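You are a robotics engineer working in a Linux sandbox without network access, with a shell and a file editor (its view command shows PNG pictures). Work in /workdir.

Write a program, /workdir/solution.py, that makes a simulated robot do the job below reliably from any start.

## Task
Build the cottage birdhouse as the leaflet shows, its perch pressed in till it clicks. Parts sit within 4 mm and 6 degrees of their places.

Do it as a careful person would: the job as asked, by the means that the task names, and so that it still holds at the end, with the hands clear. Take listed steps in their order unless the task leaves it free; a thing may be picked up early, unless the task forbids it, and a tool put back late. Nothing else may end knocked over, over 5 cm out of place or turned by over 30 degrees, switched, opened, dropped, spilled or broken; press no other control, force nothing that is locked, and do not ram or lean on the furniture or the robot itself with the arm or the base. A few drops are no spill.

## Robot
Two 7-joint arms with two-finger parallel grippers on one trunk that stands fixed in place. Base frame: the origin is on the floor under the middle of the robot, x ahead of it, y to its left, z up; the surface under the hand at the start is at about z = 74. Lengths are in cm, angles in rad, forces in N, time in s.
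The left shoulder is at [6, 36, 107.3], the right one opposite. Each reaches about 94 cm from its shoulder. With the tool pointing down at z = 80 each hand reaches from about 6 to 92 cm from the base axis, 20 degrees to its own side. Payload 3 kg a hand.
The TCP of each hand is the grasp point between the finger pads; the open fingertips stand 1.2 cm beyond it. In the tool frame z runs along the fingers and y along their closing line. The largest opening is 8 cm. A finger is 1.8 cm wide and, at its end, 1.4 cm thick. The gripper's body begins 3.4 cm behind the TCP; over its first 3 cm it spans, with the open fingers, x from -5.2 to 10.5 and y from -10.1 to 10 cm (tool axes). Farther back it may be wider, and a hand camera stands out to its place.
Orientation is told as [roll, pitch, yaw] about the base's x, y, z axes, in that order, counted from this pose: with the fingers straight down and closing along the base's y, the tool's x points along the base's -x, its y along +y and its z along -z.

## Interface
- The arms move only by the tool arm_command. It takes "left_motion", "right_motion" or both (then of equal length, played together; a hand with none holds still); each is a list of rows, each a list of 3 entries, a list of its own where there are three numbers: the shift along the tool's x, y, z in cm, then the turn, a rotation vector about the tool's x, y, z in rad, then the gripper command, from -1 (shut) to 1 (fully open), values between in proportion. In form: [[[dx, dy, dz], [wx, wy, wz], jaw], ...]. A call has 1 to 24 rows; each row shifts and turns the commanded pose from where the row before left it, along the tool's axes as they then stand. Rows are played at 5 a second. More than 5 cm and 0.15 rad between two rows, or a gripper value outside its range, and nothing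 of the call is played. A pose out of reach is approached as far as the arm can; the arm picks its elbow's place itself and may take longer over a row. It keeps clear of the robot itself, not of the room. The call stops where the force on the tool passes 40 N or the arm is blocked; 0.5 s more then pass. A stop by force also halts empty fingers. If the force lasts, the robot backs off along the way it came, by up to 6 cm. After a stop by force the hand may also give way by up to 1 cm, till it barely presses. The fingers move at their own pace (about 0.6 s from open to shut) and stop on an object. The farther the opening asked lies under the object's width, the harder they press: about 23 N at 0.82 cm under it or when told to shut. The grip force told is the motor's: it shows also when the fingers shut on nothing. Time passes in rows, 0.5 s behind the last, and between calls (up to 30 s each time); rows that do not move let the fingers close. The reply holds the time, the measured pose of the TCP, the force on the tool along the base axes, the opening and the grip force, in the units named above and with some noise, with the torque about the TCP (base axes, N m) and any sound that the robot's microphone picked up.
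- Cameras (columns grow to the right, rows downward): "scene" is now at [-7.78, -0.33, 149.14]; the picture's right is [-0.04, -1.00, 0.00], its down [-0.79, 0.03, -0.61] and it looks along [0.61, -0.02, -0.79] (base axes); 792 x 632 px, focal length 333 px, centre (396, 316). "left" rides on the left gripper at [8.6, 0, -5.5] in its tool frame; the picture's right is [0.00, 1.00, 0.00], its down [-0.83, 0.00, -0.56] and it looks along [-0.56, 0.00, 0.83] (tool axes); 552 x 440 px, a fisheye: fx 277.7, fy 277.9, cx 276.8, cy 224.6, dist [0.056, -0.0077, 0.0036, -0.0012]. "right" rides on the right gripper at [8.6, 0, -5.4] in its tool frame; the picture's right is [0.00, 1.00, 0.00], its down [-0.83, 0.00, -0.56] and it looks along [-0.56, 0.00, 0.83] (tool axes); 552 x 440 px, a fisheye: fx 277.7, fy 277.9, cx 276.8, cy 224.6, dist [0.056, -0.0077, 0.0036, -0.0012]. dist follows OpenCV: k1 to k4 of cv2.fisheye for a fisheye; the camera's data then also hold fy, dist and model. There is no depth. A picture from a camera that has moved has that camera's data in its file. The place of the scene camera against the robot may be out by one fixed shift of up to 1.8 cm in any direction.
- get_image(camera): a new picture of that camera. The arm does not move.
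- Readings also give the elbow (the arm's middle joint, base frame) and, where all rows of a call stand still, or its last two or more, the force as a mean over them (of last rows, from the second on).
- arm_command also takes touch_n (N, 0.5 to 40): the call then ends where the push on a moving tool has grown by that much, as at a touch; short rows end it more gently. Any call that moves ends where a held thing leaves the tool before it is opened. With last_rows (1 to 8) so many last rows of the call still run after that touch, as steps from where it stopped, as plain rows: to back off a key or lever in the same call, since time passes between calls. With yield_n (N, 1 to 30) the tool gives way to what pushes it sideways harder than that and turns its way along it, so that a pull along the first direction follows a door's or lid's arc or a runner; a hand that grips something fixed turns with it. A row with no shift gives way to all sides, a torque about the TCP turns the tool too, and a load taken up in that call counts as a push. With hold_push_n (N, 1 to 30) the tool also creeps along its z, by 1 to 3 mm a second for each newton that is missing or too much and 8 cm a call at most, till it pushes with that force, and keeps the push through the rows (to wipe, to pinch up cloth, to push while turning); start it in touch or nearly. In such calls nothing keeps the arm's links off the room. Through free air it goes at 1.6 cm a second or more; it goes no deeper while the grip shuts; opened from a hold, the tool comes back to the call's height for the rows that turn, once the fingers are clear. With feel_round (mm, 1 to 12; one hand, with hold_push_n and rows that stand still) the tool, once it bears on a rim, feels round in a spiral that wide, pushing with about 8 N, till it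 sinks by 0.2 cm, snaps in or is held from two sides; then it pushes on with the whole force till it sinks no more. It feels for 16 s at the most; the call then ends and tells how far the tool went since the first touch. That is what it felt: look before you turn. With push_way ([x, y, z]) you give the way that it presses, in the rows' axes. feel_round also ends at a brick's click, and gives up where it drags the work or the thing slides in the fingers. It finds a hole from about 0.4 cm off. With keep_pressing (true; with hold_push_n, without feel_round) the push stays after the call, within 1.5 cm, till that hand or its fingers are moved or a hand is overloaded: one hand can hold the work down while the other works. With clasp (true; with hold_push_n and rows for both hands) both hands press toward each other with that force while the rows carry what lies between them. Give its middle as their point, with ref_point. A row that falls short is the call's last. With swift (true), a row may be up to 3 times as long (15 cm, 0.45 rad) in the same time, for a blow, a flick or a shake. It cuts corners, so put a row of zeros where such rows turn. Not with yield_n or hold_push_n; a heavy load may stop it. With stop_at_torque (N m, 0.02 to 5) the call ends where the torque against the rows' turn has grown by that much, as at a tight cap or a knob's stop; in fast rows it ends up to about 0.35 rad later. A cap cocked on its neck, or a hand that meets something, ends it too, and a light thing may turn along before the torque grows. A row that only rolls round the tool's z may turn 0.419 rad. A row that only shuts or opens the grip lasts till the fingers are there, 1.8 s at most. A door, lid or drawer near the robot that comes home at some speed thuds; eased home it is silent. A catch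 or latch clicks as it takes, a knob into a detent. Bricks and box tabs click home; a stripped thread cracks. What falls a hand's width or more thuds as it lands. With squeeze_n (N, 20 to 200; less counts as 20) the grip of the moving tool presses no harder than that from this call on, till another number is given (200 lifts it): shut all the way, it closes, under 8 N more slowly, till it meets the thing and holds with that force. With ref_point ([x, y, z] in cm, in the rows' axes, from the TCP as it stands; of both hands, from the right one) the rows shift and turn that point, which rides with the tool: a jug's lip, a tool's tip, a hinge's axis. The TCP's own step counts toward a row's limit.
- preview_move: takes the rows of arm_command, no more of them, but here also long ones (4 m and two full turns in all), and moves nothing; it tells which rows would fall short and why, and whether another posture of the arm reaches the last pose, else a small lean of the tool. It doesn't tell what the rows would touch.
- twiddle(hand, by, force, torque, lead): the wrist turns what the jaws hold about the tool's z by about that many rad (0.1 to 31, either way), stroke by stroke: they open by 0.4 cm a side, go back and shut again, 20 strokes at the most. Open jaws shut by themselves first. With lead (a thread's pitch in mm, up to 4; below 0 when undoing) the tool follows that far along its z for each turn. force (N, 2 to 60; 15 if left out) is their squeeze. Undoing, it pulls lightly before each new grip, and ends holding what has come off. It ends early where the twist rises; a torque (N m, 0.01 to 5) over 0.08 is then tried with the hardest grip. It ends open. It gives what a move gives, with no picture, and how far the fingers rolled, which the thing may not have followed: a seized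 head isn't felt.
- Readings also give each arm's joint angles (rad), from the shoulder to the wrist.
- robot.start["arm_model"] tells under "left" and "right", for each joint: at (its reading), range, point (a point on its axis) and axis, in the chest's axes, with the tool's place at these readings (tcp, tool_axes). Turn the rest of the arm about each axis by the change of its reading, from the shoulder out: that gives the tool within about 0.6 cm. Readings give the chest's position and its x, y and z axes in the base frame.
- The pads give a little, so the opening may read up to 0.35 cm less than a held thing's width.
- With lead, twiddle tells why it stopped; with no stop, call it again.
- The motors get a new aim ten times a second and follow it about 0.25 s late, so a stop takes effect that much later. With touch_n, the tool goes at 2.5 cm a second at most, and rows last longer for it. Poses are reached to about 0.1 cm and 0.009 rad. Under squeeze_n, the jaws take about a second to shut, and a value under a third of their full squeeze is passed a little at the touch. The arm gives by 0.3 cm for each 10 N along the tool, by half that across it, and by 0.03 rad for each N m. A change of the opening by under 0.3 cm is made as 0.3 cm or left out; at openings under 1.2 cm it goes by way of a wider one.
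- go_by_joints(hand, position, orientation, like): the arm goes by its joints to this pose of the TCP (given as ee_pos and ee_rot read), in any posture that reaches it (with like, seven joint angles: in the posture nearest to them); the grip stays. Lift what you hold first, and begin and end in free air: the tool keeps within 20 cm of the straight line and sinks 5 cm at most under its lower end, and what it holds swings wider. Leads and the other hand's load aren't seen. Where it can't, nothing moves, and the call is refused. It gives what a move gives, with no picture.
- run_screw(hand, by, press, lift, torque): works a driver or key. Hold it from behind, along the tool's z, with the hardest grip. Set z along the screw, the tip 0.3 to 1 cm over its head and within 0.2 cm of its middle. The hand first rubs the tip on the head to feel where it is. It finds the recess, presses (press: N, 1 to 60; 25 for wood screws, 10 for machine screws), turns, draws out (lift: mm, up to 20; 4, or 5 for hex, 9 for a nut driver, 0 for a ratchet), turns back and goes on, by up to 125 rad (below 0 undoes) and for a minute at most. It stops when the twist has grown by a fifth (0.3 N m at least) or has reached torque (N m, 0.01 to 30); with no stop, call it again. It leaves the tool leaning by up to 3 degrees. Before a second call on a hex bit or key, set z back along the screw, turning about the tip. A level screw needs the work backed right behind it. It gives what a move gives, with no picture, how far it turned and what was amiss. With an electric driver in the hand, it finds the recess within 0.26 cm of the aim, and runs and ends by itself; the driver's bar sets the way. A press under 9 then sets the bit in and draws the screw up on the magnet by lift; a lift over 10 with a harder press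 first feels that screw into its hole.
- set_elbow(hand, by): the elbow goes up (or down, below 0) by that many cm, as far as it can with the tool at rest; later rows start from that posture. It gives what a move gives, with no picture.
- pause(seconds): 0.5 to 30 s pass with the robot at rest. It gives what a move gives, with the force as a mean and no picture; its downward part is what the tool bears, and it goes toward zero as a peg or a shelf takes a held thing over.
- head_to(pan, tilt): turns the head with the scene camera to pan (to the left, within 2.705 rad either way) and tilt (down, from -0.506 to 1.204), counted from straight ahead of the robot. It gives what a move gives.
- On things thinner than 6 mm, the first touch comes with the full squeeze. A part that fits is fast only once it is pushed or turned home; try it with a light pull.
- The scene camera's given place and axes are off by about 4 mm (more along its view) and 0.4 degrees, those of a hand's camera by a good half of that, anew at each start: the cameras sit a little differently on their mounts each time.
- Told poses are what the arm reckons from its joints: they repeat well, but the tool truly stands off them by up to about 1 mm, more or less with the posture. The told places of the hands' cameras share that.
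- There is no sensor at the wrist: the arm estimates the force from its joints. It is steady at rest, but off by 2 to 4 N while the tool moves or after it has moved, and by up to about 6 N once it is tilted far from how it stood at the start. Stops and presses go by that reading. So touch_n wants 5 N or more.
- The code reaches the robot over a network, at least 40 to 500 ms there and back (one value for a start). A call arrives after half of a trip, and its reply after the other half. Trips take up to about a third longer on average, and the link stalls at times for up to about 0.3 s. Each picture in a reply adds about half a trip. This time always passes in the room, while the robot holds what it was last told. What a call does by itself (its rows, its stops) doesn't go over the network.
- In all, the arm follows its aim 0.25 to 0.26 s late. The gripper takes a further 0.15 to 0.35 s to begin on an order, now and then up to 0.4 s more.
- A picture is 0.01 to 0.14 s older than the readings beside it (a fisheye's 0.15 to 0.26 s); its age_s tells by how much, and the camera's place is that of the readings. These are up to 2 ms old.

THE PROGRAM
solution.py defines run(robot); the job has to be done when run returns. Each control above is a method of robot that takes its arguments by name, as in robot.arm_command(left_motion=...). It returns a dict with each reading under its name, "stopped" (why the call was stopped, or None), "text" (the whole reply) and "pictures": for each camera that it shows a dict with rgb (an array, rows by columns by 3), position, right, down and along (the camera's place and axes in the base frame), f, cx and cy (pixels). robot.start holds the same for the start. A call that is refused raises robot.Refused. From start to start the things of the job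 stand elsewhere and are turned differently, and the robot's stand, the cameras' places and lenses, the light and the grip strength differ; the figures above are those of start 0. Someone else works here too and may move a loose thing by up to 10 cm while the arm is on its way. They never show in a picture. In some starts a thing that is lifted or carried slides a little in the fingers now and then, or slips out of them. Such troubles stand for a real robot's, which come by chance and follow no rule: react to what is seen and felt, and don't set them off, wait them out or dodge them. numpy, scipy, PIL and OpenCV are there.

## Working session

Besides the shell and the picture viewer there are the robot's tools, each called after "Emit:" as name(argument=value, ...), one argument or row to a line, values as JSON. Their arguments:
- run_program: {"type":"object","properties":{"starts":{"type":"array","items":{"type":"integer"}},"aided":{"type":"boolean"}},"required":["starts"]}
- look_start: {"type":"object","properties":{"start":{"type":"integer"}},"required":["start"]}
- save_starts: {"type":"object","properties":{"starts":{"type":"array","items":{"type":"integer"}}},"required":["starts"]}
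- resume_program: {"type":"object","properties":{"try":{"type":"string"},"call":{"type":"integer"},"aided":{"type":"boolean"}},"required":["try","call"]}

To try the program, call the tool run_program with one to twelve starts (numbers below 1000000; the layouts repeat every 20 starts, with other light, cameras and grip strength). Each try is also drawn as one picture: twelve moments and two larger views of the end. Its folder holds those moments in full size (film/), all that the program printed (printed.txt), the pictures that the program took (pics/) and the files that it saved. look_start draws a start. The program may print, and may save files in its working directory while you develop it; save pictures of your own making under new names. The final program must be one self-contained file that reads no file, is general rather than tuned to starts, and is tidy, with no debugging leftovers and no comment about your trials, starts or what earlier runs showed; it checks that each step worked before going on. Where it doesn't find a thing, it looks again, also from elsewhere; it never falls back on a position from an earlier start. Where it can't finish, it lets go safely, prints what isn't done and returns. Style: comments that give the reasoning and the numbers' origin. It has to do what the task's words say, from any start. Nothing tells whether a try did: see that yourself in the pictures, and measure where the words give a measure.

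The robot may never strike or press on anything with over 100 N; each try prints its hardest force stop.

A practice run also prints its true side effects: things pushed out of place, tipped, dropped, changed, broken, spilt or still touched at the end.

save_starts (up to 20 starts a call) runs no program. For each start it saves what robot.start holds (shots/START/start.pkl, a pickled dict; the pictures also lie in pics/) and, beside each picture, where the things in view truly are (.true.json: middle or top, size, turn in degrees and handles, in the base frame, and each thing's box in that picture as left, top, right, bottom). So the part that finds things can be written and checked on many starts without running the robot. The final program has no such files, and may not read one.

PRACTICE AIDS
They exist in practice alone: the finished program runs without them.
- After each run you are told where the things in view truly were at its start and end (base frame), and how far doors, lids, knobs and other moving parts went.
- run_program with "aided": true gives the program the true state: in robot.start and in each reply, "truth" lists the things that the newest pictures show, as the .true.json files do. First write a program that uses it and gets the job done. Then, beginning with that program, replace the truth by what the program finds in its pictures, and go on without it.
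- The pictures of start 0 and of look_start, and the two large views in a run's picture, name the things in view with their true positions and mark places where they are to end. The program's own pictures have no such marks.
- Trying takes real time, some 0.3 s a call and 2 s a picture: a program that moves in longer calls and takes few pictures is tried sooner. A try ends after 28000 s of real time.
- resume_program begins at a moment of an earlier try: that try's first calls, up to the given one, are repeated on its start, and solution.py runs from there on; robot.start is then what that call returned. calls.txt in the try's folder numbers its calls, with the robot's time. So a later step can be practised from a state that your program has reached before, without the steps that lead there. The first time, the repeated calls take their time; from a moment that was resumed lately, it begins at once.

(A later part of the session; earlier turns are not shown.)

```bash
cd /workdir && cat src/10_geom.py src/20_kit.py
```

```text
"""Builds the cottage birdhouse in the order of its leaflet.

Every joint of the kit has about 0.5 mm of play a side, less than the arms and their cameras are good for as they
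come. So each part is found by fitting a model of its edges to the hand cameras' pictures, is measured again in the
fingers together with its seat, and is then tried gently until it goes in.

Lengths are in cm, angles in rad, forces in N. Poses are 4 x 4 matrices in the robot's base frame.
"""
import collections
import contextlib
import functools
import heapq
import itertools

import cv2
import numpy as np
from scipy.spatial import ConvexHull
from scipy.spatial.distance import cdist
from scipy.spatial.transform import Rotation

_DBG = {}  #dbg
def dbg(*a): print('   .', *a)  #dbg
DEG = np.pi / 180
X, Y, Z = np.eye(3)
TABLE = 74.0                                 # height of the table's top, as the robot's description gives it
BLOCK = 2.2                                  # thickness of the base and of the racks


class Trouble(Exception):
    """A step did not work out; the message says how."""


class Lost(Trouble):
    """A thing is not where it was thought to be. It counts as lost till it has been found again."""

    def __init__(self, thing, how='is not where it should be'):
        super().__init__(f'the {thing.name} {how}')
        thing.lost = True


class OutOfReach(Trouble):
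    """There is no way to take a thing as it lies."""


# ---------------------------------------------------------------------------------------------------------- poses

def shift(x=0.0, y=0.0, z=0.0):
    T = np.eye(4)
    T[:3, 3] = x, y, z
    return T


def turn(axis, angle=1.0):
    T = np.eye(4)
    T[:3, :3] = cv2.Rodrigues(np.asarray(axis, float) * angle)[0]
    return T


def step(d):
    """The pose for six numbers: a shift and a rotation vector."""
    T = turn(d[3:6])
    T[:3, 3] = d[:3]
    return T


def rotvec(T):
    return Rotation.from_matrix(T[:3, :3]).as_rotvec()


def inv(T):
    U = np.eye(4)
    U[:3, :3] = T[:3, :3].T
    U[:3, 3] = -U[:3, :3] @ T[:3, 3]
    return U


def carry(T, points):
    return np.asarray(points, float) @ T[:3, :3].T + T[:3, 3]


def unit(v):
    return v / np.linalg.norm(v, axis=-1, keepdims=True)


def flat(x, y, z, yaw=0.0):
    """The pose of something that stands level."""
    return shift(x, y, z) @ turn(Z, yaw)


def frame(origin, axes):
    """The pose with this origin and these three axes, which may have been rounded."""
    T = shift(*origin)
    T[:3, :3] = Rotation.from_matrix(np.transpose(axes)).as_matrix()
    return T


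def yaw_of(T):
    return np.arctan2(T[1, 0], T[0, 0])


def wrap(angle, period=2 * np.pi):
    return (angle + period / 2) % period - period / 2


def apart(A, B):
    """Distance and angle between two poses."""
    return np.linalg.norm(A[:3, 3] - B[:3, 3]), np.linalg.norm(rotvec(inv(A) @ B))


def within(points, bounds, margin):
    return ((points > bounds[0] + margin) & (points < bounds[1] - margin)).all()


def about(point, T):
    """The turn T, made about a point."""
    return shift(*point) @ T @ shift(*-np.asarray(point, float))


def raised(T, height):
    return shift(z=height) @ T


def upright(T, like):
    """The pose with the place and the yaw of T, but tilted as `like` is."""
    U = turn(Z, yaw_of(T @ inv(like))) @ like
    U[:3, 3] = T[:3, 3]
    return U


DOWN = np.diag([-1.0, 1.0, -1.0, 1.0])       # the tool's axes with the fingers down and closing along y


def tool_at(point, yaw, lean=0.0):
    """A tool pose. The camera trails the heading `yaw`; with a positive `lean` the wrist leans toward that heading,
    which lifts the camera and makes it look more steeply down."""
    return flat(*point, yaw) @ turn(Y, lean) @ DOWN


# --------------------------------------------------------------------------------------------------------- shapes

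def box(x0, x1, y0, y1, z0, z1):
    return np.array(list(itertools.product((x0, x1), (y0, y1), (z0, z1))), float)


def ring(radius, n=32):
    a = (np.arange(n) + 0.5) * 2 * np.pi / n
    return radius * np.column_stack([np.cos(a), np.sin(a)])


def rectangle(w, h):
    return np.array([[-w, -h], [w, -h], [w, h], [-w, h]]) / 2


def prism(outline, z0, z1):
    return np.array([[x, y, z] for x, y in outline for z in (z0, z1)], float)


def plate(outline, y0, y1):
    """An outline in x and z, drawn out along y."""
    return prism(outline, y0, y1)[:, [0, 2, 1]]


def ellipsoid(middle, radii):
    rings = [[*(p * np.cos(a)), np.sin(a)] for a in np.linspace(-1.4, 1.4, 9) for p in ring(1.0, 20)]
    return np.array(rings) * radii + middle


def along(a, b, spacing):
    """Points spread over a segment, clear of its ends, where edges round off in a picture."""
    length = np.linalg.norm(b - a)
    n = max(int(round(length / spacing)), min(int(length / 0.11), 6), 1)       # short edges have to count, too
    return a + (b - a) * ((np.arange(n) + 0.5) / n)[:, None]


class Solid:
    """A convex solid, given by its corners and kept as the planes that bound it."""

    def __init__(self, corners):
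        self.hull = ConvexHull(corners)
        self.corners = np.asarray(corners, float)
        planes = np.unique(self.hull.equations.round(6), axis=0)
        self.normals, self.offsets = planes[:, :3], planes[:, 3]

    def distance(self, points):
        """Signed distance; off an edge or corner it is too small, which errs on the safe side."""
        return (points @ self.normals.T + self.offsets).max(axis=1)

    def hides(self, eye, points, grow):
        """Which of the sight lines from `eye` to the points pass through the solid, grown by `grow`?"""
        start = self.normals @ eye + self.offsets - grow
        rate = (points - eye) @ self.normals.T
        rate[np.abs(rate) < 1e-9] = 1e-9
        t = -start / rate
        enters = np.where(rate < 0, t, 0.0).max(axis=1)
        leaves = np.where(rate > 0, t, 1.0).min(axis=1)
        return np.maximum(enters, 0.0) < np.minimum(leaves, 1.0)

    def edges(self):
        """Each edge as its two ends and the normals of the faces that meet there."""
        hull = self.hull
        for i, j in ((i, j) for i in range(len(hull.simplices)) for j in hull.neighbors[i] if i < j):
            n1, n2 = hull.equations[i, :3], hull.equations[j, :3]
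            if n1 @ n2 < 0.9999:
                a, b = np.intersect1d(hull.simplices[i], hull.simplices[j])
                yield self.corners[a], self.corners[b], n1, n2


class Shape:
    """A kind of thing, made of convex solids, with points on its edges for fitting it to pictures.

    `tones` names, for all solids or for each, picture channels in which it is brighter than what lies round it.
    Each of the `marks` is a loop drawn on a face: (pose of that face, outline, channel, +1 if the inside is the
    brighter, else -1). `colour` is what it is sought by, `turns` leave it the same, `extras` are solids without edges.
    """

    def __init__(self, name, solids, tones=None, marks=(), colour=None, turns=(np.eye(4),), extras=(), spacing=0.25):
        self.name, self.turns = name, turns
        self.solids = [Solid(s) for s in (*solids, *extras)]
        self.corners = np.vstack([*solids, *extras])
        self.middle = (self.corners.min(axis=0) + self.corners.max(axis=0)) / 2
        self.radius = np.linalg.norm(self.corners - self.middle, axis=1).max()
        self.patches = [(colour, solids)]    # its colours, the hindmost first
        self.rests = [self.resting(np.eye(4))]                     # how it lies on the table, but for place and yaw
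        self.falls = []                      # and how else it may lie after a fall
        self.yaws = np.arange(0, 360 / len(turns), 15) * DEG
        self.grasps, self.handles, self.stock = [], [], []
        self.mistakes = []                   # turns that leave it so much the same that they pass from afar
        rows, channels = [], []
        for solid, tone in zip(self.solids, [tones] * len(solids) if isinstance(tones, str) else tones or ()):
            for a, b, n1, n2 in solid.edges():
                points = along(a, b, spacing)
                for other in self.solids:
                    if other is not solid:   # where two solids join there is no edge to see
                        for nudge in (n1 - n2, n2 - n1):
                            points = points[other.distance(points + 0.02 * nudge) > 0]
                rows += [[*p, *(b - a), *n1, *n2, 0] for p in points]
                channels += [tone] * len(points)
        for face, outline, channel, sign in marks:
            loop = carry(face, np.column_stack([outline, np.zeros(len(outline))]))
            for a, b in zip(loop, np.roll(loop, -1, axis=0)):
                points = along(a, b, spacing)
                rows += [[*p, *(b - a), *face[:3, 2], *np.cross(b - a, face[:3, 2]), sign] for p in points]
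                channels += [channel] * len(points)
        rows = np.array(rows).reshape(-1, 13)
        self.points, self.face1, self.mark = rows[:, 0:3], rows[:, 6:9], rows[:, 12]
        self.tangent, self.face2 = unit(rows[:, 3:6]), unit(rows[:, 9:12])
        self.tones = np.array(channels)

    def resting(self, T):
        return raised(T, TABLE - carry(T, self.corners)[:, 2].min())

    def skin(self):
        """Points all over the surface, for asking how near it comes to something else."""
        spacing, points = np.clip(self.radius / 12, 0.5, 1.2), []
        for solid in self.solids:
            for a, b, c in solid.corners[solid.hull.simplices]:
                n = int(np.ceil(max(np.linalg.norm(e) for e in (b - a, c - a, c - b)) / spacing))
                points += [a + (b - a) * i / n + (c - a) * j / n for i in range(n + 1) for j in range(n + 1 - i)]
        points = np.array(points)
        return np.vstack([points[np.unique(np.round(points / (0.8 * spacing)), axis=0, return_index=True)[1]],
                          self.corners])

    def distance(self, points, limit):
        """The least distance of the points from the shape, as far as that is under `limit`."""
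        low, high = self.corners.min(axis=0) - limit, self.corners.max(axis=0) + limit
        points = points[((points > low) & (points < high)).all(axis=1)]
        return min([limit] + [s.distance(points).min() for s in self.solids if len(points)])

    def hides(self, eye, points, grow):
        return np.any([s.hides(eye, points, grow) for s in self.solids], axis=0)


def gap(shape, pose, other, other_pose, limit):
    """The room between two shapes, as far as that is under `limit`."""
    if np.linalg.norm(carry(pose, shape.middle) - carry(other_pose, other.middle)) > shape.radius + other.radius + limit:
        return limit
    T = inv(other_pose) @ pose
    return min(other.distance(carry(T, shape.skin), limit), shape.distance(carry(inv(T), other.corners), limit))


def levelled(shape, pose, slack=0.5):
    """The nearest pose in which the shape lies on the table, the base or a rack. If that is `slack` off or more, a part
    leans on something, and the pose is left as it is."""
    poses = [flat(*pose[:2, 3], height, yaw_of(pose @ inv(rest @ T))) @ rest @ T
             for rest in shape.rests + shape.falls for T in shape.turns for height in (0, BLOCK)]
    errors = [np.abs(carry(T - pose, shape.corners)).max() for T in poses]
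    return poses[np.argmin(errors)] if min(errors) < slack or shape.stock else pose


def leans(shape, pose):
    return levelled(shape, pose) is pose


# A way to hold a thing: the tool's pose in its frame, its width there, the opening to come with, how much worse it is.
Grasp = collections.namedtuple('Grasp', 'tool width opening cost', defaults=(0,))


class Thing:
    """Something in the room. Its pose is kept in the frame of its holder: the base, an arm, or the room (None)."""

    def __init__(self, shape, local, holder=None):
        self.shape, self.name, self.local, self.holder = shape, shape.name, local, holder
        self.seat = local                    # where it belongs in its holder
        self.origin = self.goal = None       # once it is picked up: the pose that it had, and the one it is to have
        self.lost = self.sought = False      # whether it has to be sought, and whether it has just been

    @property
    def pose(self):
        return self.local if self.holder is None else self.holder.pose @ self.local

    @property
    def middle(self):
        return carry(self.pose, self.shape.middle)

    @property
    def carrier(self):
        """What holds its holder."""
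        return getattr(self.holder, 'holder', None)

    def put(self, pose, holder=None):
        self.local, self.holder = pose if holder is None else inv(holder.pose) @ pose, holder


# -------------------------------------------------------------------------------------------------------- the kit
# All sizes were measured in close pictures of the parts.

FRONT = turn(X, 90 * DEG)                    # a face that looks along -y, with its outline in x and z
SLOPE = np.tan(40 * DEG)                     # pitch of the gables and the roof
HALF_TURNS, QUARTER_TURNS, ANY_TURN = ([turn(Z, 2 * np.pi * k / n) for k in range(n)] for n in (2, 4, 12))

# The base, about the middle of its top. Its front, with the cake and the fences, is toward -y.
HOUSE = shift(0, 2.5, 0)                     # middle of the house and of the nest's hole
CAKE_HOLE = shift(0, -7.7, 0)
SOCKETS = [shift(x, y, 0) for y in (7.5, -2.5) for x in (5.5, -5.5)]
SLOTS = [shift(x, -8.3, 0) for x in (6.0, -6.0)]
BASE = Shape('base', [box(-10, 10, -10.3, 10.3, -BLOCK, 0)], marks=[
    (np.eye(4), rectangle(20, 20.6), 'G', 1), (HOUSE, ring(2.29, 48), 'G', -1), (CAKE_HOLE, ring(1.59, 36), 'G', -1),
    *[(T, rectangle(1.3, 1.3), 'G', -1) for T in SOCKETS], *[(T, rectangle(6.1, 0.7), 'G', -1) for T in SLOTS]],
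    colour='green')
# It is too wide for the jaws, so they reach into its two round holes and hold the wood between them.
BASE.grasps = [Grasp(tool_at((0, -3.05, 0.05), yaw), 6.56, 7.9) for yaw in (0, np.pi)]

# The cake and the plug, about the middle of their feet. The fingertips stay above the depth of their holes.
WELL = 1.4


def stub(radius):
    """A cylinder 3 cm high with chamfers of 1 mm."""
    return [np.vstack([prism(ring(radius), 0.1, 2.9), prism(ring(radius - 0.1), 0, 3)])]


CAKE = Shape('seed cake', stub(1.5), 'yellow warm', [(shift(z=3), ring(1.12), 'white', 1)], turns=ANY_TURN, spacing=0.15)
CAKE.patches = [('yellow', [prism(ring(1.5, 12), 0, 3)]), ('seed', [prism(ring(1.3, 12), 2.9, 3)])]
CAKE.grasps = [Grasp(tool_at((0, 0, 2.85), 0), 3.0, 4.6)]
PLUG = Shape('nest plug', stub(2.2), 'warm', [(shift(z=3), ring(1.92), 'R', -1)], turns=ANY_TURN)
PLUG.patches = [('cork', [prism(ring(2.2, 12), 0, 3)]), ('peat', [prism(ring(1.8, 12), 2.9, 3)])]
PLUG.grasps = [Grasp(tool_at((0, 0, 2.85), 0), 4.4, 6.0)]

# A post, about the middle of its shoulder: a core that runs on as the tenon, and four ribs with grooves between.
POST_TOP, TENON = 10.6, 1.2
POST = Shape('corner post', [box(-0.6, 0.6, -0.6, 0.6, -TENON, POST_TOP)] + [
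    box(0.35 * x, 1.1 * x, 0.35 * y, 1.1 * y, 0, POST_TOP) for x in (-1, 1) for y in (-1, 1)],
    'white', colour='white', turns=QUARTER_TURNS)
POST.grasps = [Grasp(tool_at((0, 0, POST_TOP - 1.5), 0), 2.2, 3.6)]

# The walls, about the middle of their feet, with their faces toward -y and +y.
PEAK = 16.2


def wall(half, *top):
    """A wall's plate, from half its width and the right half of its top. Its lower corners are chamfered."""
    side = [(half - 0.2, 0), (half, 0.2), *top]
    return plate(side + [(-x, z) for x, z in side], -0.3, 0.3)


GABLE_PLATE = wall(4.85, (4.85, PEAK - 4.85 * SLOPE), (0, PEAK))
GABLE = Shape('gable wall', [GABLE_PLATE], 'blue', colour='blue', turns=HALF_TURNS)
GABLE.grasps = [Grasp(tool_at((0, 0, PEAK - 2.1), 0), 0.6, 2.6)]
BOSS = shift(0, -1.2, 6.0)                   # mouth of the perch's hole, in the boss on the entrance wall
ENTRANCE = Shape('entrance wall', [GABLE_PLATE, carry(BOSS, plate(ring(1.0, 20), 0, 1.0))], ['blue', 'R'],
                 [(BOSS @ FRONT, ring(0.35, 12), 'R', -1)])
ENTRANCE.patches = [('blue', [GABLE_PLATE])]
ENTRANCE.grasps = [Grasp(T @ GABLE.grasps[0].tool, 0.6, 2.6) for T in HALF_TURNS]
WINDOW = Shape('window wall', [wall(4.35, (4.35, 11))], 'blue', colour='blue', turns=HALF_TURNS)
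# Next to the taller entrance wall in the rack, the hand's body has to lie along the slope of that wall's gable.
WINDOW.grasps = [Grasp(tool_at((0, 0, 9.7), 0), 0.6, 2.6),
                 Grasp(tool_at((-2.2, 0, 10.9), 0, -40 * DEG), 0.6, 2.6, cost=2),
                 Grasp(tool_at((2.2, 0, 10.9), 0, 40 * DEG), 0.6, 2.6, cost=4)]

# A fence, likewise. Held by its edges it faces the camera; the lean keeps the hand's body off the perch, and
# the inner finger stays 3 mm above the cake.
SLOT_DEPTH = 1.4
PICKET = np.array([(-0.525, 1.8), (0.525, 1.8), (0.525, 5.1), (0, 5.7), (-0.525, 5.1)])
FENCE = Shape('picket fence', [plate(PICKET + (x, 0), -0.3, 0.3) for x in (-2.475, -0.825, 0.825, 2.475)] + [
    np.vstack([box(-3, 3, -0.3, 0.3, 0.1, 1.85), box(-3, 3, -0.2, 0.2, 0, 0.1)])], 'white', colour='white',
    turns=HALF_TURNS, extras=[box(-2.9, 2.9, -0.15, 0.15, 3.8, 4.5)], spacing=0.2)
FENCE.grasps = [Grasp(tool_at((0, 0, 4.8), 90 * DEG, -lean * DEG), 6.0, 7.2, cost=abs(lean - 20) / 5)
                for lean in (20, 28)]

# The perch, about the middle of its shoulder, with the tenon toward +y. It is eight-sided, and both its ends are
# chamfered. The hand has to lean back from the wall so that its camera clears the gable; the pads' lowest corners then
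# come to 0.12 above the table.
PERCH_HALF, PERCH_TENON = 0.6, 0.8
PERCH = Shape('perch', [np.vstack([plate(ring(r, n), y0 + a, y1 - b), plate(ring(r - a - b, n), y0, y1)])
                        for r, n, y0, y1, a, b in ((0.65, 8, -3.8, 0, 0.16, 0), (0.35, 16, -0.1, PERCH_TENON, 0, 0.15))],
              'R warm dark', colour='wood', spacing=0.15)
PERCH.grasps = [Grasp(tool_at((0, -2.4, 1.0), -90 * DEG, 45 * DEG), 1.2, 2.8)]
# Just to move it, the hand comes straight down; near its own root the arm reaches the table only with a leaning hand.
# Each lean is given with the TCP's height over the table that leaves 0.15 under the pads, and with its cost.
LEANS = [(0, 1.35, 0), (25 * DEG, 1.6, 2), (-25 * DEG, 1.6, 2)]
PERCH.handles = [Grasp(tool_at((0, y, height - PERCH_HALF), (yaw + half) * DEG, lean), width, width + 1.5, cost + extra)
                 for half in (0, 180) for lean, height, extra in LEANS
                 for y, yaw, width, cost in ((-1.9, 90, 1.2, 0), (-1.5, 0, 4.6, 2))]

# The roof, about the hole in the top of its ridge, which runs along y.
ROOF_HIGH, ROOF_THICK = 10.0, 2.65           # from the ridge's top to the eaves, and to the top of the hollow under it
RIDGE = box(-0.9, 0.9, -7.5, 7.5, -2.45, 0)
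SLABS = [plate([(0, -ROOF_THICK), (8.45 * s, -ROOF_HIGH), (8.9 * s, -9.45), (0, -1.7)], -7.5, 7.5) for s in (-1, 1)]
ROOF = Shape('roof', [RIDGE, *SLABS], ['white', 'red', 'red'], [(np.eye(4), ring(0.35, 12), 'G', -1)], turns=HALF_TURNS)
ROOF.patches = [('red', SLABS), ('white', [RIDGE])]
ROOF.grasps = [Grasp(tool_at((0, 0, -0.6), 90 * DEG), 1.8, 3.4)]

# The finch, about the foot of its collar, with its head toward +x and its peg toward -z.
PEG = 1.3
FINCH_BODY = [ellipsoid((0, 0, 1.85), (1.78, 1.04, 1.22)), ellipsoid((1.35, 0, 3.35), (0.82, 0.82, 0.82)),
              ellipsoid((-2.05, 0, 2.65), (1.0, 0.45, 0.36))]
FINCH = Shape('finch', FINCH_BODY + [prism(ring(0.7, 16), 0, 0.8), prism(ring(0.3, 12), -PEG, 0.1)],
              ['yellow unblue'] * 3 + ['R unblue'] * 2, spacing=0.15)
FINCH.patches = [('yellow', FINCH_BODY)]
# It lies on a flank and is held from head to tail, at its longest: the jaws squeeze it out if they are 5 mm off that.
# A hand that leans toward its back by 45 degrees has it upright when it leans the other way.
ON_FLANK = [turn(X, roll * DEG) for roll in (90, -90)]
FINCH.grasps = [Grasp(shift(-0.35, 0, 2.45) @ inv(T) @ tool_at((0, -0.2 * side, 0.7), -90 * side * DEG, 45 * DEG),
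                      4.75, 6.4) for T, side in zip(ON_FLANK, (1, -1))]
# If it has come to rest on breast and peg, it is held by its flanks, and the hand halves that tilt.
ON_BREAST = turn(Y, 63 * DEG)
FINCH.grasps.append(Grasp(tool_at((0, 0, 1.95), 0, -32 * DEG), 1.8, 3.4))
# Just to move it, it may also be held from peg to back.
FINCH.handles = [Grasp(shift(*point) @ inv(T) @ tool_at((0, 0, height - 0.9), (yaw + half) * DEG, lean),
                       width, width + 1.6, cost + extra)
                 for half in (0, 180) for lean, height, extra in LEANS for point, turns, yaw, width, cost in (
                     ((-0.35, 0, 2.45), ON_FLANK, 90, 4.75, 0), ((-0.1, 0, 1.15), ON_FLANK, 0, 4.9, 2),
                     ((-0.2, 0, 2.1), [ON_BREAST], 0, 1.8, 0)) for T in turns]
# Once it stands on the ridge it is turned from above, by its flanks.
FINCH_TWIST = [Grasp(tool_at((0, 0, 2.3), yaw), 1.8, 3.4) for yaw in (0, np.pi)]

# The room that the finished house takes up, in the base's frame.
HOUSE_SPACE = Shape('house', [BASE.corners, box(-9, 9, -9, 10, 0, 19)])

FINCH.rests = [raised(T, TABLE + 0.9) for T in ON_FLANK] + [raised(ON_BREAST, TABLE + 1.1)]
BASE.mistakes = QUARTER_TURNS[1:]
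FINCH.mistakes = [about((0, 0, 1.85), turn(axis, np.pi)) for axis in (X, Y, Z)]
PERCH.mistakes = [about((0, y, 0), turn(Z, np.pi)) for y in (-1.2, -1.5, -1.8)] + [shift(y=0.6), shift(y=-0.6)]
CAKE.mistakes = PLUG.mistakes = [about((0, 0, 1.5), turn(Y, np.pi))]
POST.mistakes = [about((0, 0, POST_TOP / 2), turn(Y, np.pi))]
# The sides on which each part may lie after a fall, as quarter turns from upright.
for part, tumbles in ((CAKE, (Y, 2 * Y)), (PLUG, (Y, 2 * Y)), (POST, (Y, 2 * Y)), (FENCE, (X, Y)),
                      (WINDOW, (X, Y, 2 * Y)), (GABLE, (X, Y)), (ENTRANCE, (-X, X, Y, -Y))):
    part.falls = [part.resting(turn(axis, 90 * DEG)) for axis in tumbles]


def rack(name, outline, stock):
    """A wooden rack, about its middle on the table, with the (shape, pose) of each part that stands in it."""
    block = box(*outline, 0, BLOCK)
    shape = Shape(name, [block], marks=[(shift(z=BLOCK), np.array(outline)[[[0, 2], [1, 2], [1, 3], [0, 3]]], 'R', 1)])
    shape.patches = [('rack', [block]), (stock[0][0].patches[0][0], [carry(T, part.corners) for part, T in stock])]
    shape.stock = stock
    return shape


POST_RACK = rack('rack of the posts', (-2.5, 2.5, -11.5, 11.5), [
    (POST, shift(0, y, 2.1)) for y in (-8.7, -2.9, 2.9, 8.7)])
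WALL_RACK = rack('rack of the walls', (-6.1, 6.1, -11.5, 11.5), [
    (part, shift(0, y, 0.8)) for part, y in ((WINDOW, -9), (WINDOW, -3), (ENTRANCE, 3), (GABLE, 9))])
FENCE_RACK = rack('rack of the fences', (-4.15, 10.7, -4.75, 4.75), [(FENCE, shift(0, y, 0.6)) for y in (-2.6, 2.6)])
FENCE_RACK.mistakes = HALF_TURNS[1:]

# The leaflet faces the robot and leans back from its foot by 30 degrees. The table stands square to the robot.
LEAFLET = Shape('leaflet', [prism([(0, 0), (15, 0), (15, 27), (0, 0.5)], -21, 21)[:, [2, 0, 1]]], colour='white')
LEAFLET.yaws = np.array([-100, -90, -80]) * DEG
TABLE_SIZE = (72, 126)

# The hand, in the tool's frame (z along the fingers): body, the box on one side, camera and its stalk, wrist.
HAND_SOLIDS = [np.vstack([box(-1.9, 1.9, -10.1, 10.1, -11.2, -3.4), box(-3.2, 3.2, -3.2, 3.2, -11.2, -9.0)]),
               box(-5.2, -2.5, -1.8, 1.8, -8.5, -4.8),
               plate([(7.4, -6.7), (9.7, -5.2), (11.4, -7.3), (9.2, -8.9)], -1.5, 1.5),
               plate([(2.5, -9.4), (8.5, -7.0), (8.5, -8.2), (2.5, -10.6)], -0.6, 0.6),
               prism(ring(5.0, 12), -26, -11.2)]
HAND, PALM = Shape('hand', HAND_SOLIDS), Shape('palm', HAND_SOLIDS[:1])


@functools.lru_cache(maxsize=None)
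def fingers(opening):
    """Each finger is a straight end with the pad, and a root that slants outward."""
    end = box(-0.9, 0.9, 0, 1.4, -1.0, 1.2)
    root = np.vstack([box(-0.95, 0.95, 0.7, 1.5, -1.0, -0.9), box(-1.05, 1.05, 1.0, 2.65, -3.5, -3.0)])
    return Shape('fingers', [(s + [0, opening / 2, 0]) * [1, side, 1] for side in (-1, 1) for s in (end, root)])


def handles(shape, points, yaws, width, back, slant=45):
    """Ways to hold a shape only to move it: at each point from all round the closing line, square and at a `slant`,
    as far as the hand's body clears it and the pads cover it. The TCP stays `back` short of the point, to keep the
    fingertips off the table."""
    tools = [tool_at(point, yaw * DEG, (side + lean) * DEG) @ shift(z=-back)
             for point in points for yaw in yaws for side in (0, 90, 180, 270) for lean in (0, slant)]
    return [Grasp(T, width, min(width + 1.6, 7.4)) for T in tools
            if gap(HAND, T, shape, np.eye(4), 1) > 0.3 and gap(fingers(width - 0.6), T, shape, np.eye(4), 1) < 0]


# A hand that leans first one way and then the other gives a thing a quarter turn. Close to the table it can lean toward
# its camera by 36 degrees only, so it leans the other way by 54.
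CAKE.handles = CAKE.grasps + handles(CAKE, [(0, 0, 1.5)], [0], 3.0, 0.8, 54)
PLUG.handles = PLUG.grasps + handles(PLUG, [(0, 0, 1.5)], [0], 4.4, 0.8, 54)
POST.handles = handles(POST, [(0, 0, z) for z in (POST_TOP - 2, 6, 2)], [0], 2.2, 0.75)
FENCE.handles = FENCE.grasps + [grasp for back in (1.8, 1.0) for grasp in handles(FENCE, [(0, 0, 3.0)], [90], 6.0, back)]
FENCE.handles += handles(FENCE, [(0.825, 0, 3.6)], [0], 0.6, 0.5)
# Lying flat, it can also be held from its foot to the tip of a picket.
FENCE.handles += [Grasp(shift(0.825, 0, 2.85) @ turn(X, roll * DEG) @ tool_at((0, 0, 1.0), yaw), 5.7, 7.2, 2)
                  for roll in (90, -90) for yaw in (0, np.pi)]
for part, half, eaves, yaws in ((WINDOW, 4.35, 11, [0]), (GABLE, 4.85, 12, [0]), (ENTRANCE, 4.85, 12, [0, 180])):
    rim = [(side * (half - 1.4), 0, z) for side in (-1, 1) for z in (eaves - 1.4, eaves / 2, 1.4)]
    part.handles = part.grasps + handles(part, rim, yaws, 0.6, 0)
```

```bash
cd /workdir && cat src/50_arm.py
```

```text
# ----------------------------------------------------------------------------------------------------------- arms

CAMERA = shift(8.565, 0, -5.445) @ turn(Y, -34.23 * DEG) @ turn(Z, 90 * DEG)   # a hand's camera, in the tool's frame


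def heading(T):
    """The yaw of a tool pose in the sense of tool_at, read from its closing line."""
    return np.arctan2(-T[0, 1], T[1, 1])


class Chain:
    """An arm's joints. For each small step the robot changes them as little as it can, so its posture can be foreseen."""

    # Balls that cover wrist and forearm: how far out along the sixth axis, how far back along the fifth, and radius.
    BALLS = np.array([(0, 0, 5.8), (8, 0, 5.5), (7.5, 9, 4.5), (5, 17, 5), (0, 22, 6.5), (0, 30, 6.5), (0, 38, 7)])

    def __init__(self, model, chest, sign):
        self.at, self.range, self.sign = np.array(model['at']), np.array(model['range']), sign
        points, axes = carry(chest, model['point']), unit(np.array(model['axis'])) @ chest[:3, :3].T
        self.shoulder = points[0]
        self.lines = np.stack([np.column_stack([points, np.ones(7)]), np.column_stack([axes, np.zeros(7)])], axis=-1)
        self.twists = np.zeros((7, 4, 4))
        self.twists[:, :3, :3], self.twists[:, :3, 3] = np.cross(np.eye(3), axes[:, None]), np.cross(points, axes)
        self.tool = chest @ frame(model['tcp'], model['tool_axes'])

    def forward(self, q):
        """The tool's pose, a point on each joint's axis, and that axis."""
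        angle = (q - self.at)[:, None, None]
        turns = np.eye(4) + np.sin(angle) * self.twists + (1 - np.cos(angle)) * self.twists @ self.twists
        frames = np.array(list(itertools.accumulate(turns, np.matmul)))
        lines = frames @ self.lines
        return frames[-1] @ self.tool, lines[:, :3, 0], lines[:, :3, 1]

    def balls(self, q):
        _, points, axes = self.forward(q)
        return points[4] + self.sign * self.BALLS[:, :2] @ [-axes[5], axes[4]]   # one arm mirrors the other

    def slack(self, q):
        """How far the joints are from their stops. With the elbow under 0.65 rad the arm is within 3 mm of stretched."""
        return min((q - self.range[:, 0]).min(), (self.range[:, 1] - q).min(), q[3] - 0.65)

    def strain(self, q):
        """A price for being near a stop or having the wrist stretched straight, where the arm follows less well."""
        return 12 * max(0.3 - self.slack(q), 0.4 - abs(q[5]), 0)

    def follow(self, q, poses):
        """The joint angles at each of the poses, which lie close together, or None if the arm can't go through them."""
        track = []
        for T in poses:
            for _ in range(10):              # Newton's steps; near a singular posture it takes several short ones
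                U, points, axes = self.forward(q)
                J = np.hstack([np.cross(axes, U[:3, 3] - points) / 100, axes])
                R = T[:3, :3] @ U[:3, :3].T
                error = np.concatenate([(T - U)[:3, 3] / 100, (R - R.T)[[2, 0, 1], [1, 2, 0]] / 2])
                change = J @ np.linalg.solve(J.T @ J + 1e-6 * np.eye(6), error)
                size = np.abs(change).max()
                q = q + change / max(size / 0.2, 1)
                if size < 0.05:
                    break
            if size >= 0.05 or self.slack(q) < -0.15:
                return None
            track.append(q)
        return track


def blend(A, B, share, winding=0):
    """The pose at that share of the way from A to B. The heading changes for itself, so that a level thing stays
    level; it goes the short way round, or with `winding` the long one."""
    a, b = heading(A), heading(B)
    swing = wrap(b - a)
    first = turn(Z, -a) @ A
    T = turn(Z, a + share * (swing - winding * np.copysign(2 * np.pi, swing))) @ first
    T = T @ turn(rotvec(inv(first) @ turn(Z, -b) @ B), share)
    T[:3, 3] = A[:3, 3] + share * (B[:3, 3] - A[:3, 3])
    return T


def extent(A, B):
    """The length of the way from A to B, and how far it turns at the most."""
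    a, b = heading(A), heading(B)
    return apart(A, B)[0], abs(wrap(b - a)) + apart(turn(Z, -a) @ A, turn(Z, -b) @ B)[1]


def stations(path):
    """Poses along a path, after its first one, 5 cm and 0.25 rad apart at the most."""
    counts = [1 + int(max(np.divide(extent(A, B), (5.0, 0.25)))) for A, B in zip(path, path[1:])]
    return [blend(A, B, k / n) for A, B, n in zip(path, path[1:], counts) for k in range(1, n + 1)]


# A way from one pose to another: its corners, (pose, joint angles) all along the part where it crosses over things, the
# joint angles at its end, and the strain on the joints.
Arch = collections.namedtuple('Arch', 'path crossing joints strain')


class Arm:
    """One arm with its hand. `aim` mirrors the commanded pose, from which the robot counts each row."""

    def __init__(self, robot, side):
        self.robot, self.side, self.reply = robot, side, robot.start
        self.sign = 1 if side == 'left' else -1
        self.aim, self.jaw = self.pose, 1.0
        self.mount = np.eye(4)               # correction of the camera's told place, found on the base
        self.load, self.width = None, 0.0    # the thing that it holds, and the opening that this leaves
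        self.calibrated, self.settled = False, True
        self.clicks = 0                      # how often a click was heard while it moved or waited
        chest = frame(robot.start['chest position'], robot.start['chest axes'])
        self.chain, self.postures = Chain(robot.start['arm_model'][side], chest, self.sign), {}
        # It waits off to its side, where its camera overlooks half the table and the scene camera sees past it.
        self.lookout = tool_at((47, 46 * self.sign, 110), -15 * DEG * self.sign, 22 * DEG)
        # The postures in which it may set out from there: the elbow straight up, or swung in or out by 30 to 50 degrees.
        seeds = [np.array([1.3 * side, -swing, -1.2 * side, 2.1, -0.6 * side * swing, 1.6, 0.6 * side * swing])
                 for side, swing in ((0, 0), (-1, 0.45), (1, 0.5), (-1, 0.75), (1, 0.8))]
        self.homes = [self.chain.follow(q, stations([self.chain.forward(q)[0], self.lookout]))[-1] for q in seeds]

    def note(self, reply):
        self.reply = reply
        self.clicks += any(line.startswith('heard') and ('snap' in line or 'click' in line)
                           for line in reply['text'].split('\n'))

    def reading(self, name):
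        return np.array(self.reply[f'{self.side}_{name}'], float)

    @property
    def pose(self):
        T = shift(*self.reading('ee_pos'))
        T[:3, :3] = Rotation.from_euler('xyz', self.reading('ee_rot')).as_matrix() @ DOWN[:3, :3]
        return T

    @property
    def opening(self):
        return round(float(self.reading('grip_width')), 1)

    @property
    def joints(self):
        return self.reading('joint angles')

    def lifted(self, T, height):
        """T, raised to `height` as far as the arm reaches. By its model, the wrist's middle lies 20.7 behind the TCP
        and 8.8 aside, and gets 72 from the shoulder."""
        for rise in np.arange(height - T[2, 3], 0, -1.0):
            wrist = carry(raised(T, rise), (0, 0, -20.7)) - self.chain.shoulder
            if np.linalg.norm(wrist - 8.8 * unit(wrist - T[:3, 2] * (wrist @ T[:3, 2]))) < 71:
                return raised(T, rise)
        return T

    def arch(self, q, start, goal, height):
        """The way up from `start`, across at `height` and down to `goal`, or None. It turns the short way round,
        unless the last joint gets near its stop and the long way is better."""
        A, B, best = self.lifted(start, height), self.lifted(goal, height), None
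        for winding in (0, 1):
            if winding and (best and best.strain < 1.2 or abs(wrap(heading(B) - heading(A))) < 60 * DEG):
                break
            M = self.lifted(blend(A, B, 0.5, winding), height)
            path = [A, B] if max(apart(M, blend(A, B, 0.5))) < 0.5 else [A, M, B]
            up, across, down = stations([start, A]), stations(path), stations([B, goal])
            track = self.chain.follow(q, up + across + down)
            if track:
                strain = max(12 * (0.3 - min(map(self.chain.slack, track[len(up):]))), self.chain.strain(track[-1]))
                if best is None or strain < best.strain - 0.6:
                    best = Arch(path, list(zip(across, track[len(up):])), track[-1], strain)
        return best

    def posture(self, T, home=0):
        """The joint angles in which the arm would come down to T from its lookout, or None if it would be cramped."""
        key = T.round(2).tobytes(), home
        if key not in self.postures:
            arch = self.arch(self.homes[home], self.lookout, T, T[2, 3] + 8)
            self.postures[key] = arch.joints if arch and arch.strain < 3 else None
        return self.postures[key]

    def rows(self, poses):
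        """One row for each pose, and the commanded pose after them."""
        rows, aim = [], self.aim
        for T in poses:
            d = inv(aim) @ T
            d = np.r_[d[:3, 3].round(2), rotvec(d).round(4)]       # the robot takes shifts in steps of 0.01 cm
            rows.append([d[:3].tolist(), d[3:].tolist(), self.jaw])
            aim = aim @ step(d)
        return {f'{self.side}_motion': rows}, aim

    def go_home(self, home):
        """Goes by its joints to the lookout, and into one of its postures there."""
        angles = Rotation.from_matrix(self.lookout[:3, :3] @ DOWN[:3, :3]).as_euler('xyz')
        self.reply = self.robot.go_by_joints(hand=self.side, position=self.lookout[:3, 3].tolist(),
                                             orientation=angles.tolist(), like=self.homes[home].tolist())
        self.aim, self.settled = self.pose if self.reply['stopped'] else self.lookout, False

    def play(self, poses, **options):
        """Sends one row for each pose. Returns why the call was stopped, or None."""
        rows, aim = self.rows(poses)
        self.note(self.robot.arm_command(**rows, **options))
        self.aim, self.settled = self.pose if self.reply['stopped'] else aim, False
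        if self.load and ('left the tool' in (self.reply['stopped'] or '') or self.opening < self.width - 0.45):
            thing, self.load = self.load, None
            thing.put(thing.pose)
            raise Lost(thing, 'has slipped out of the fingers')
        return self.reply['stopped']

    def glide(self, T, speed, **options):
        """Goes straight to T at `speed` cm a row at most, easing in and out. Returns why it was stopped, or None."""
        start, (distance, angle) = self.aim, extent(self.aim, T)
        rows = max(distance / speed, angle / (0.032 * max(speed, 1)))
        calls = max(1, int(np.ceil(rows / 19)))
        n = int(np.ceil(rows / calls))
        pace = np.array([0.3, 0.7] + [1.0] * (n - 2) + [0.6, 0.3, 0.1] if n >= 2 else [0.5, 0.5])
        for call in range(calls):
            stopped = self.play([blend(start, T, s) for s in (call + np.cumsum(pace) / pace.sum()) / calls], **options)
            if stopped:
                return stopped
        return None

    def go(self, T, speed=4.0, slack=0.5, **options):
        """A move that has to arrive within `slack`."""
        for _ in range(2):
            stopped = self.glide(T, speed, **options) if max(apart(self.aim, T)) > 0.005 else None
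            distance, angle = apart(self.pose, T)
            if distance > 0.5 or angle > 0.05:
                self.aim = self.pose
            if stopped or distance < slack and angle < slack / 10:
                break
        if stopped or distance > slack or angle > slack / 10:
            raise Trouble(f'the {self.side} hand fell {distance:.1f} cm and {angle:.2f} rad short: {stopped}')

    def settle(self, T):
        """A fine move. The arm leaves out turns under 0.009 rad, so the last row is made a larger one."""
        self.go(T @ turn(Z, 0.035), 1.0, touch_n=10)
        self.play([T, T])

    def feel(self, way, length, speed, force):
        """Moves along `way` till it has gone `length` or meets `force`. Returns how much is left of that length."""
        goal = self.pose[:3, 3] + length * way
        self.glide(shift(*(length * way)) @ self.aim, speed, touch_n=force)
        return (goal - self.pose[:3, 3]) @ way

    def feel_round(self, way, force):
        """Lets the robot push along `way` and feel for a hole in a spiral, 4 mm wide."""
        self.play([self.aim] * 3, hold_push_n=force, feel_round=4, push_way=(way @ self.aim[:3, :3]).round(3).tolist())
        self.aim = self.pose

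    def set_jaws(self, opening):
        """Sets the opening, in cm, for the rows to come; 0 shuts the jaws with their full force."""
        self.jaw = float(np.clip(opening / 4 - 1, -1, 1))

    def grip(self, opening):
        self.set_jaws(opening)
        self.play([self.aim] * 4)            # the jaws take up to 0.75 s to begin and 0.6 s to travel

    def look(self):
        if not self.settled:                 # the picture is up to 0.26 s old, so the arm has to have rested that long
            self.note(self.robot.pause(seconds=0.5))
            self.settled = True
        view = View(self.robot.get_image(camera=self.side)['pictures'][self.side])
        # The camera's axes are told more finely than the tool's, but its place may be 2 mm off the arm's reckoning.
        view.arm, view.tool = self, view.pose @ inv(CAMERA)
        view.tool[:3, 3] = self.pose[:3, 3]
        view.pose = view.tool @ CAMERA @ self.mount
        view.screens = [(fingers(self.opening), view.tool), (PALM, view.tool)]
        return view

    def eye_on(self, point, distance, yaw, lean):
        """The tool pose from which the camera has `point` in the middle of its picture."""
        T = tool_at((0, 0, 0), yaw, lean)
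        return shift(*(point - carry(T @ CAMERA, (0, 0, distance)))) @ T
```

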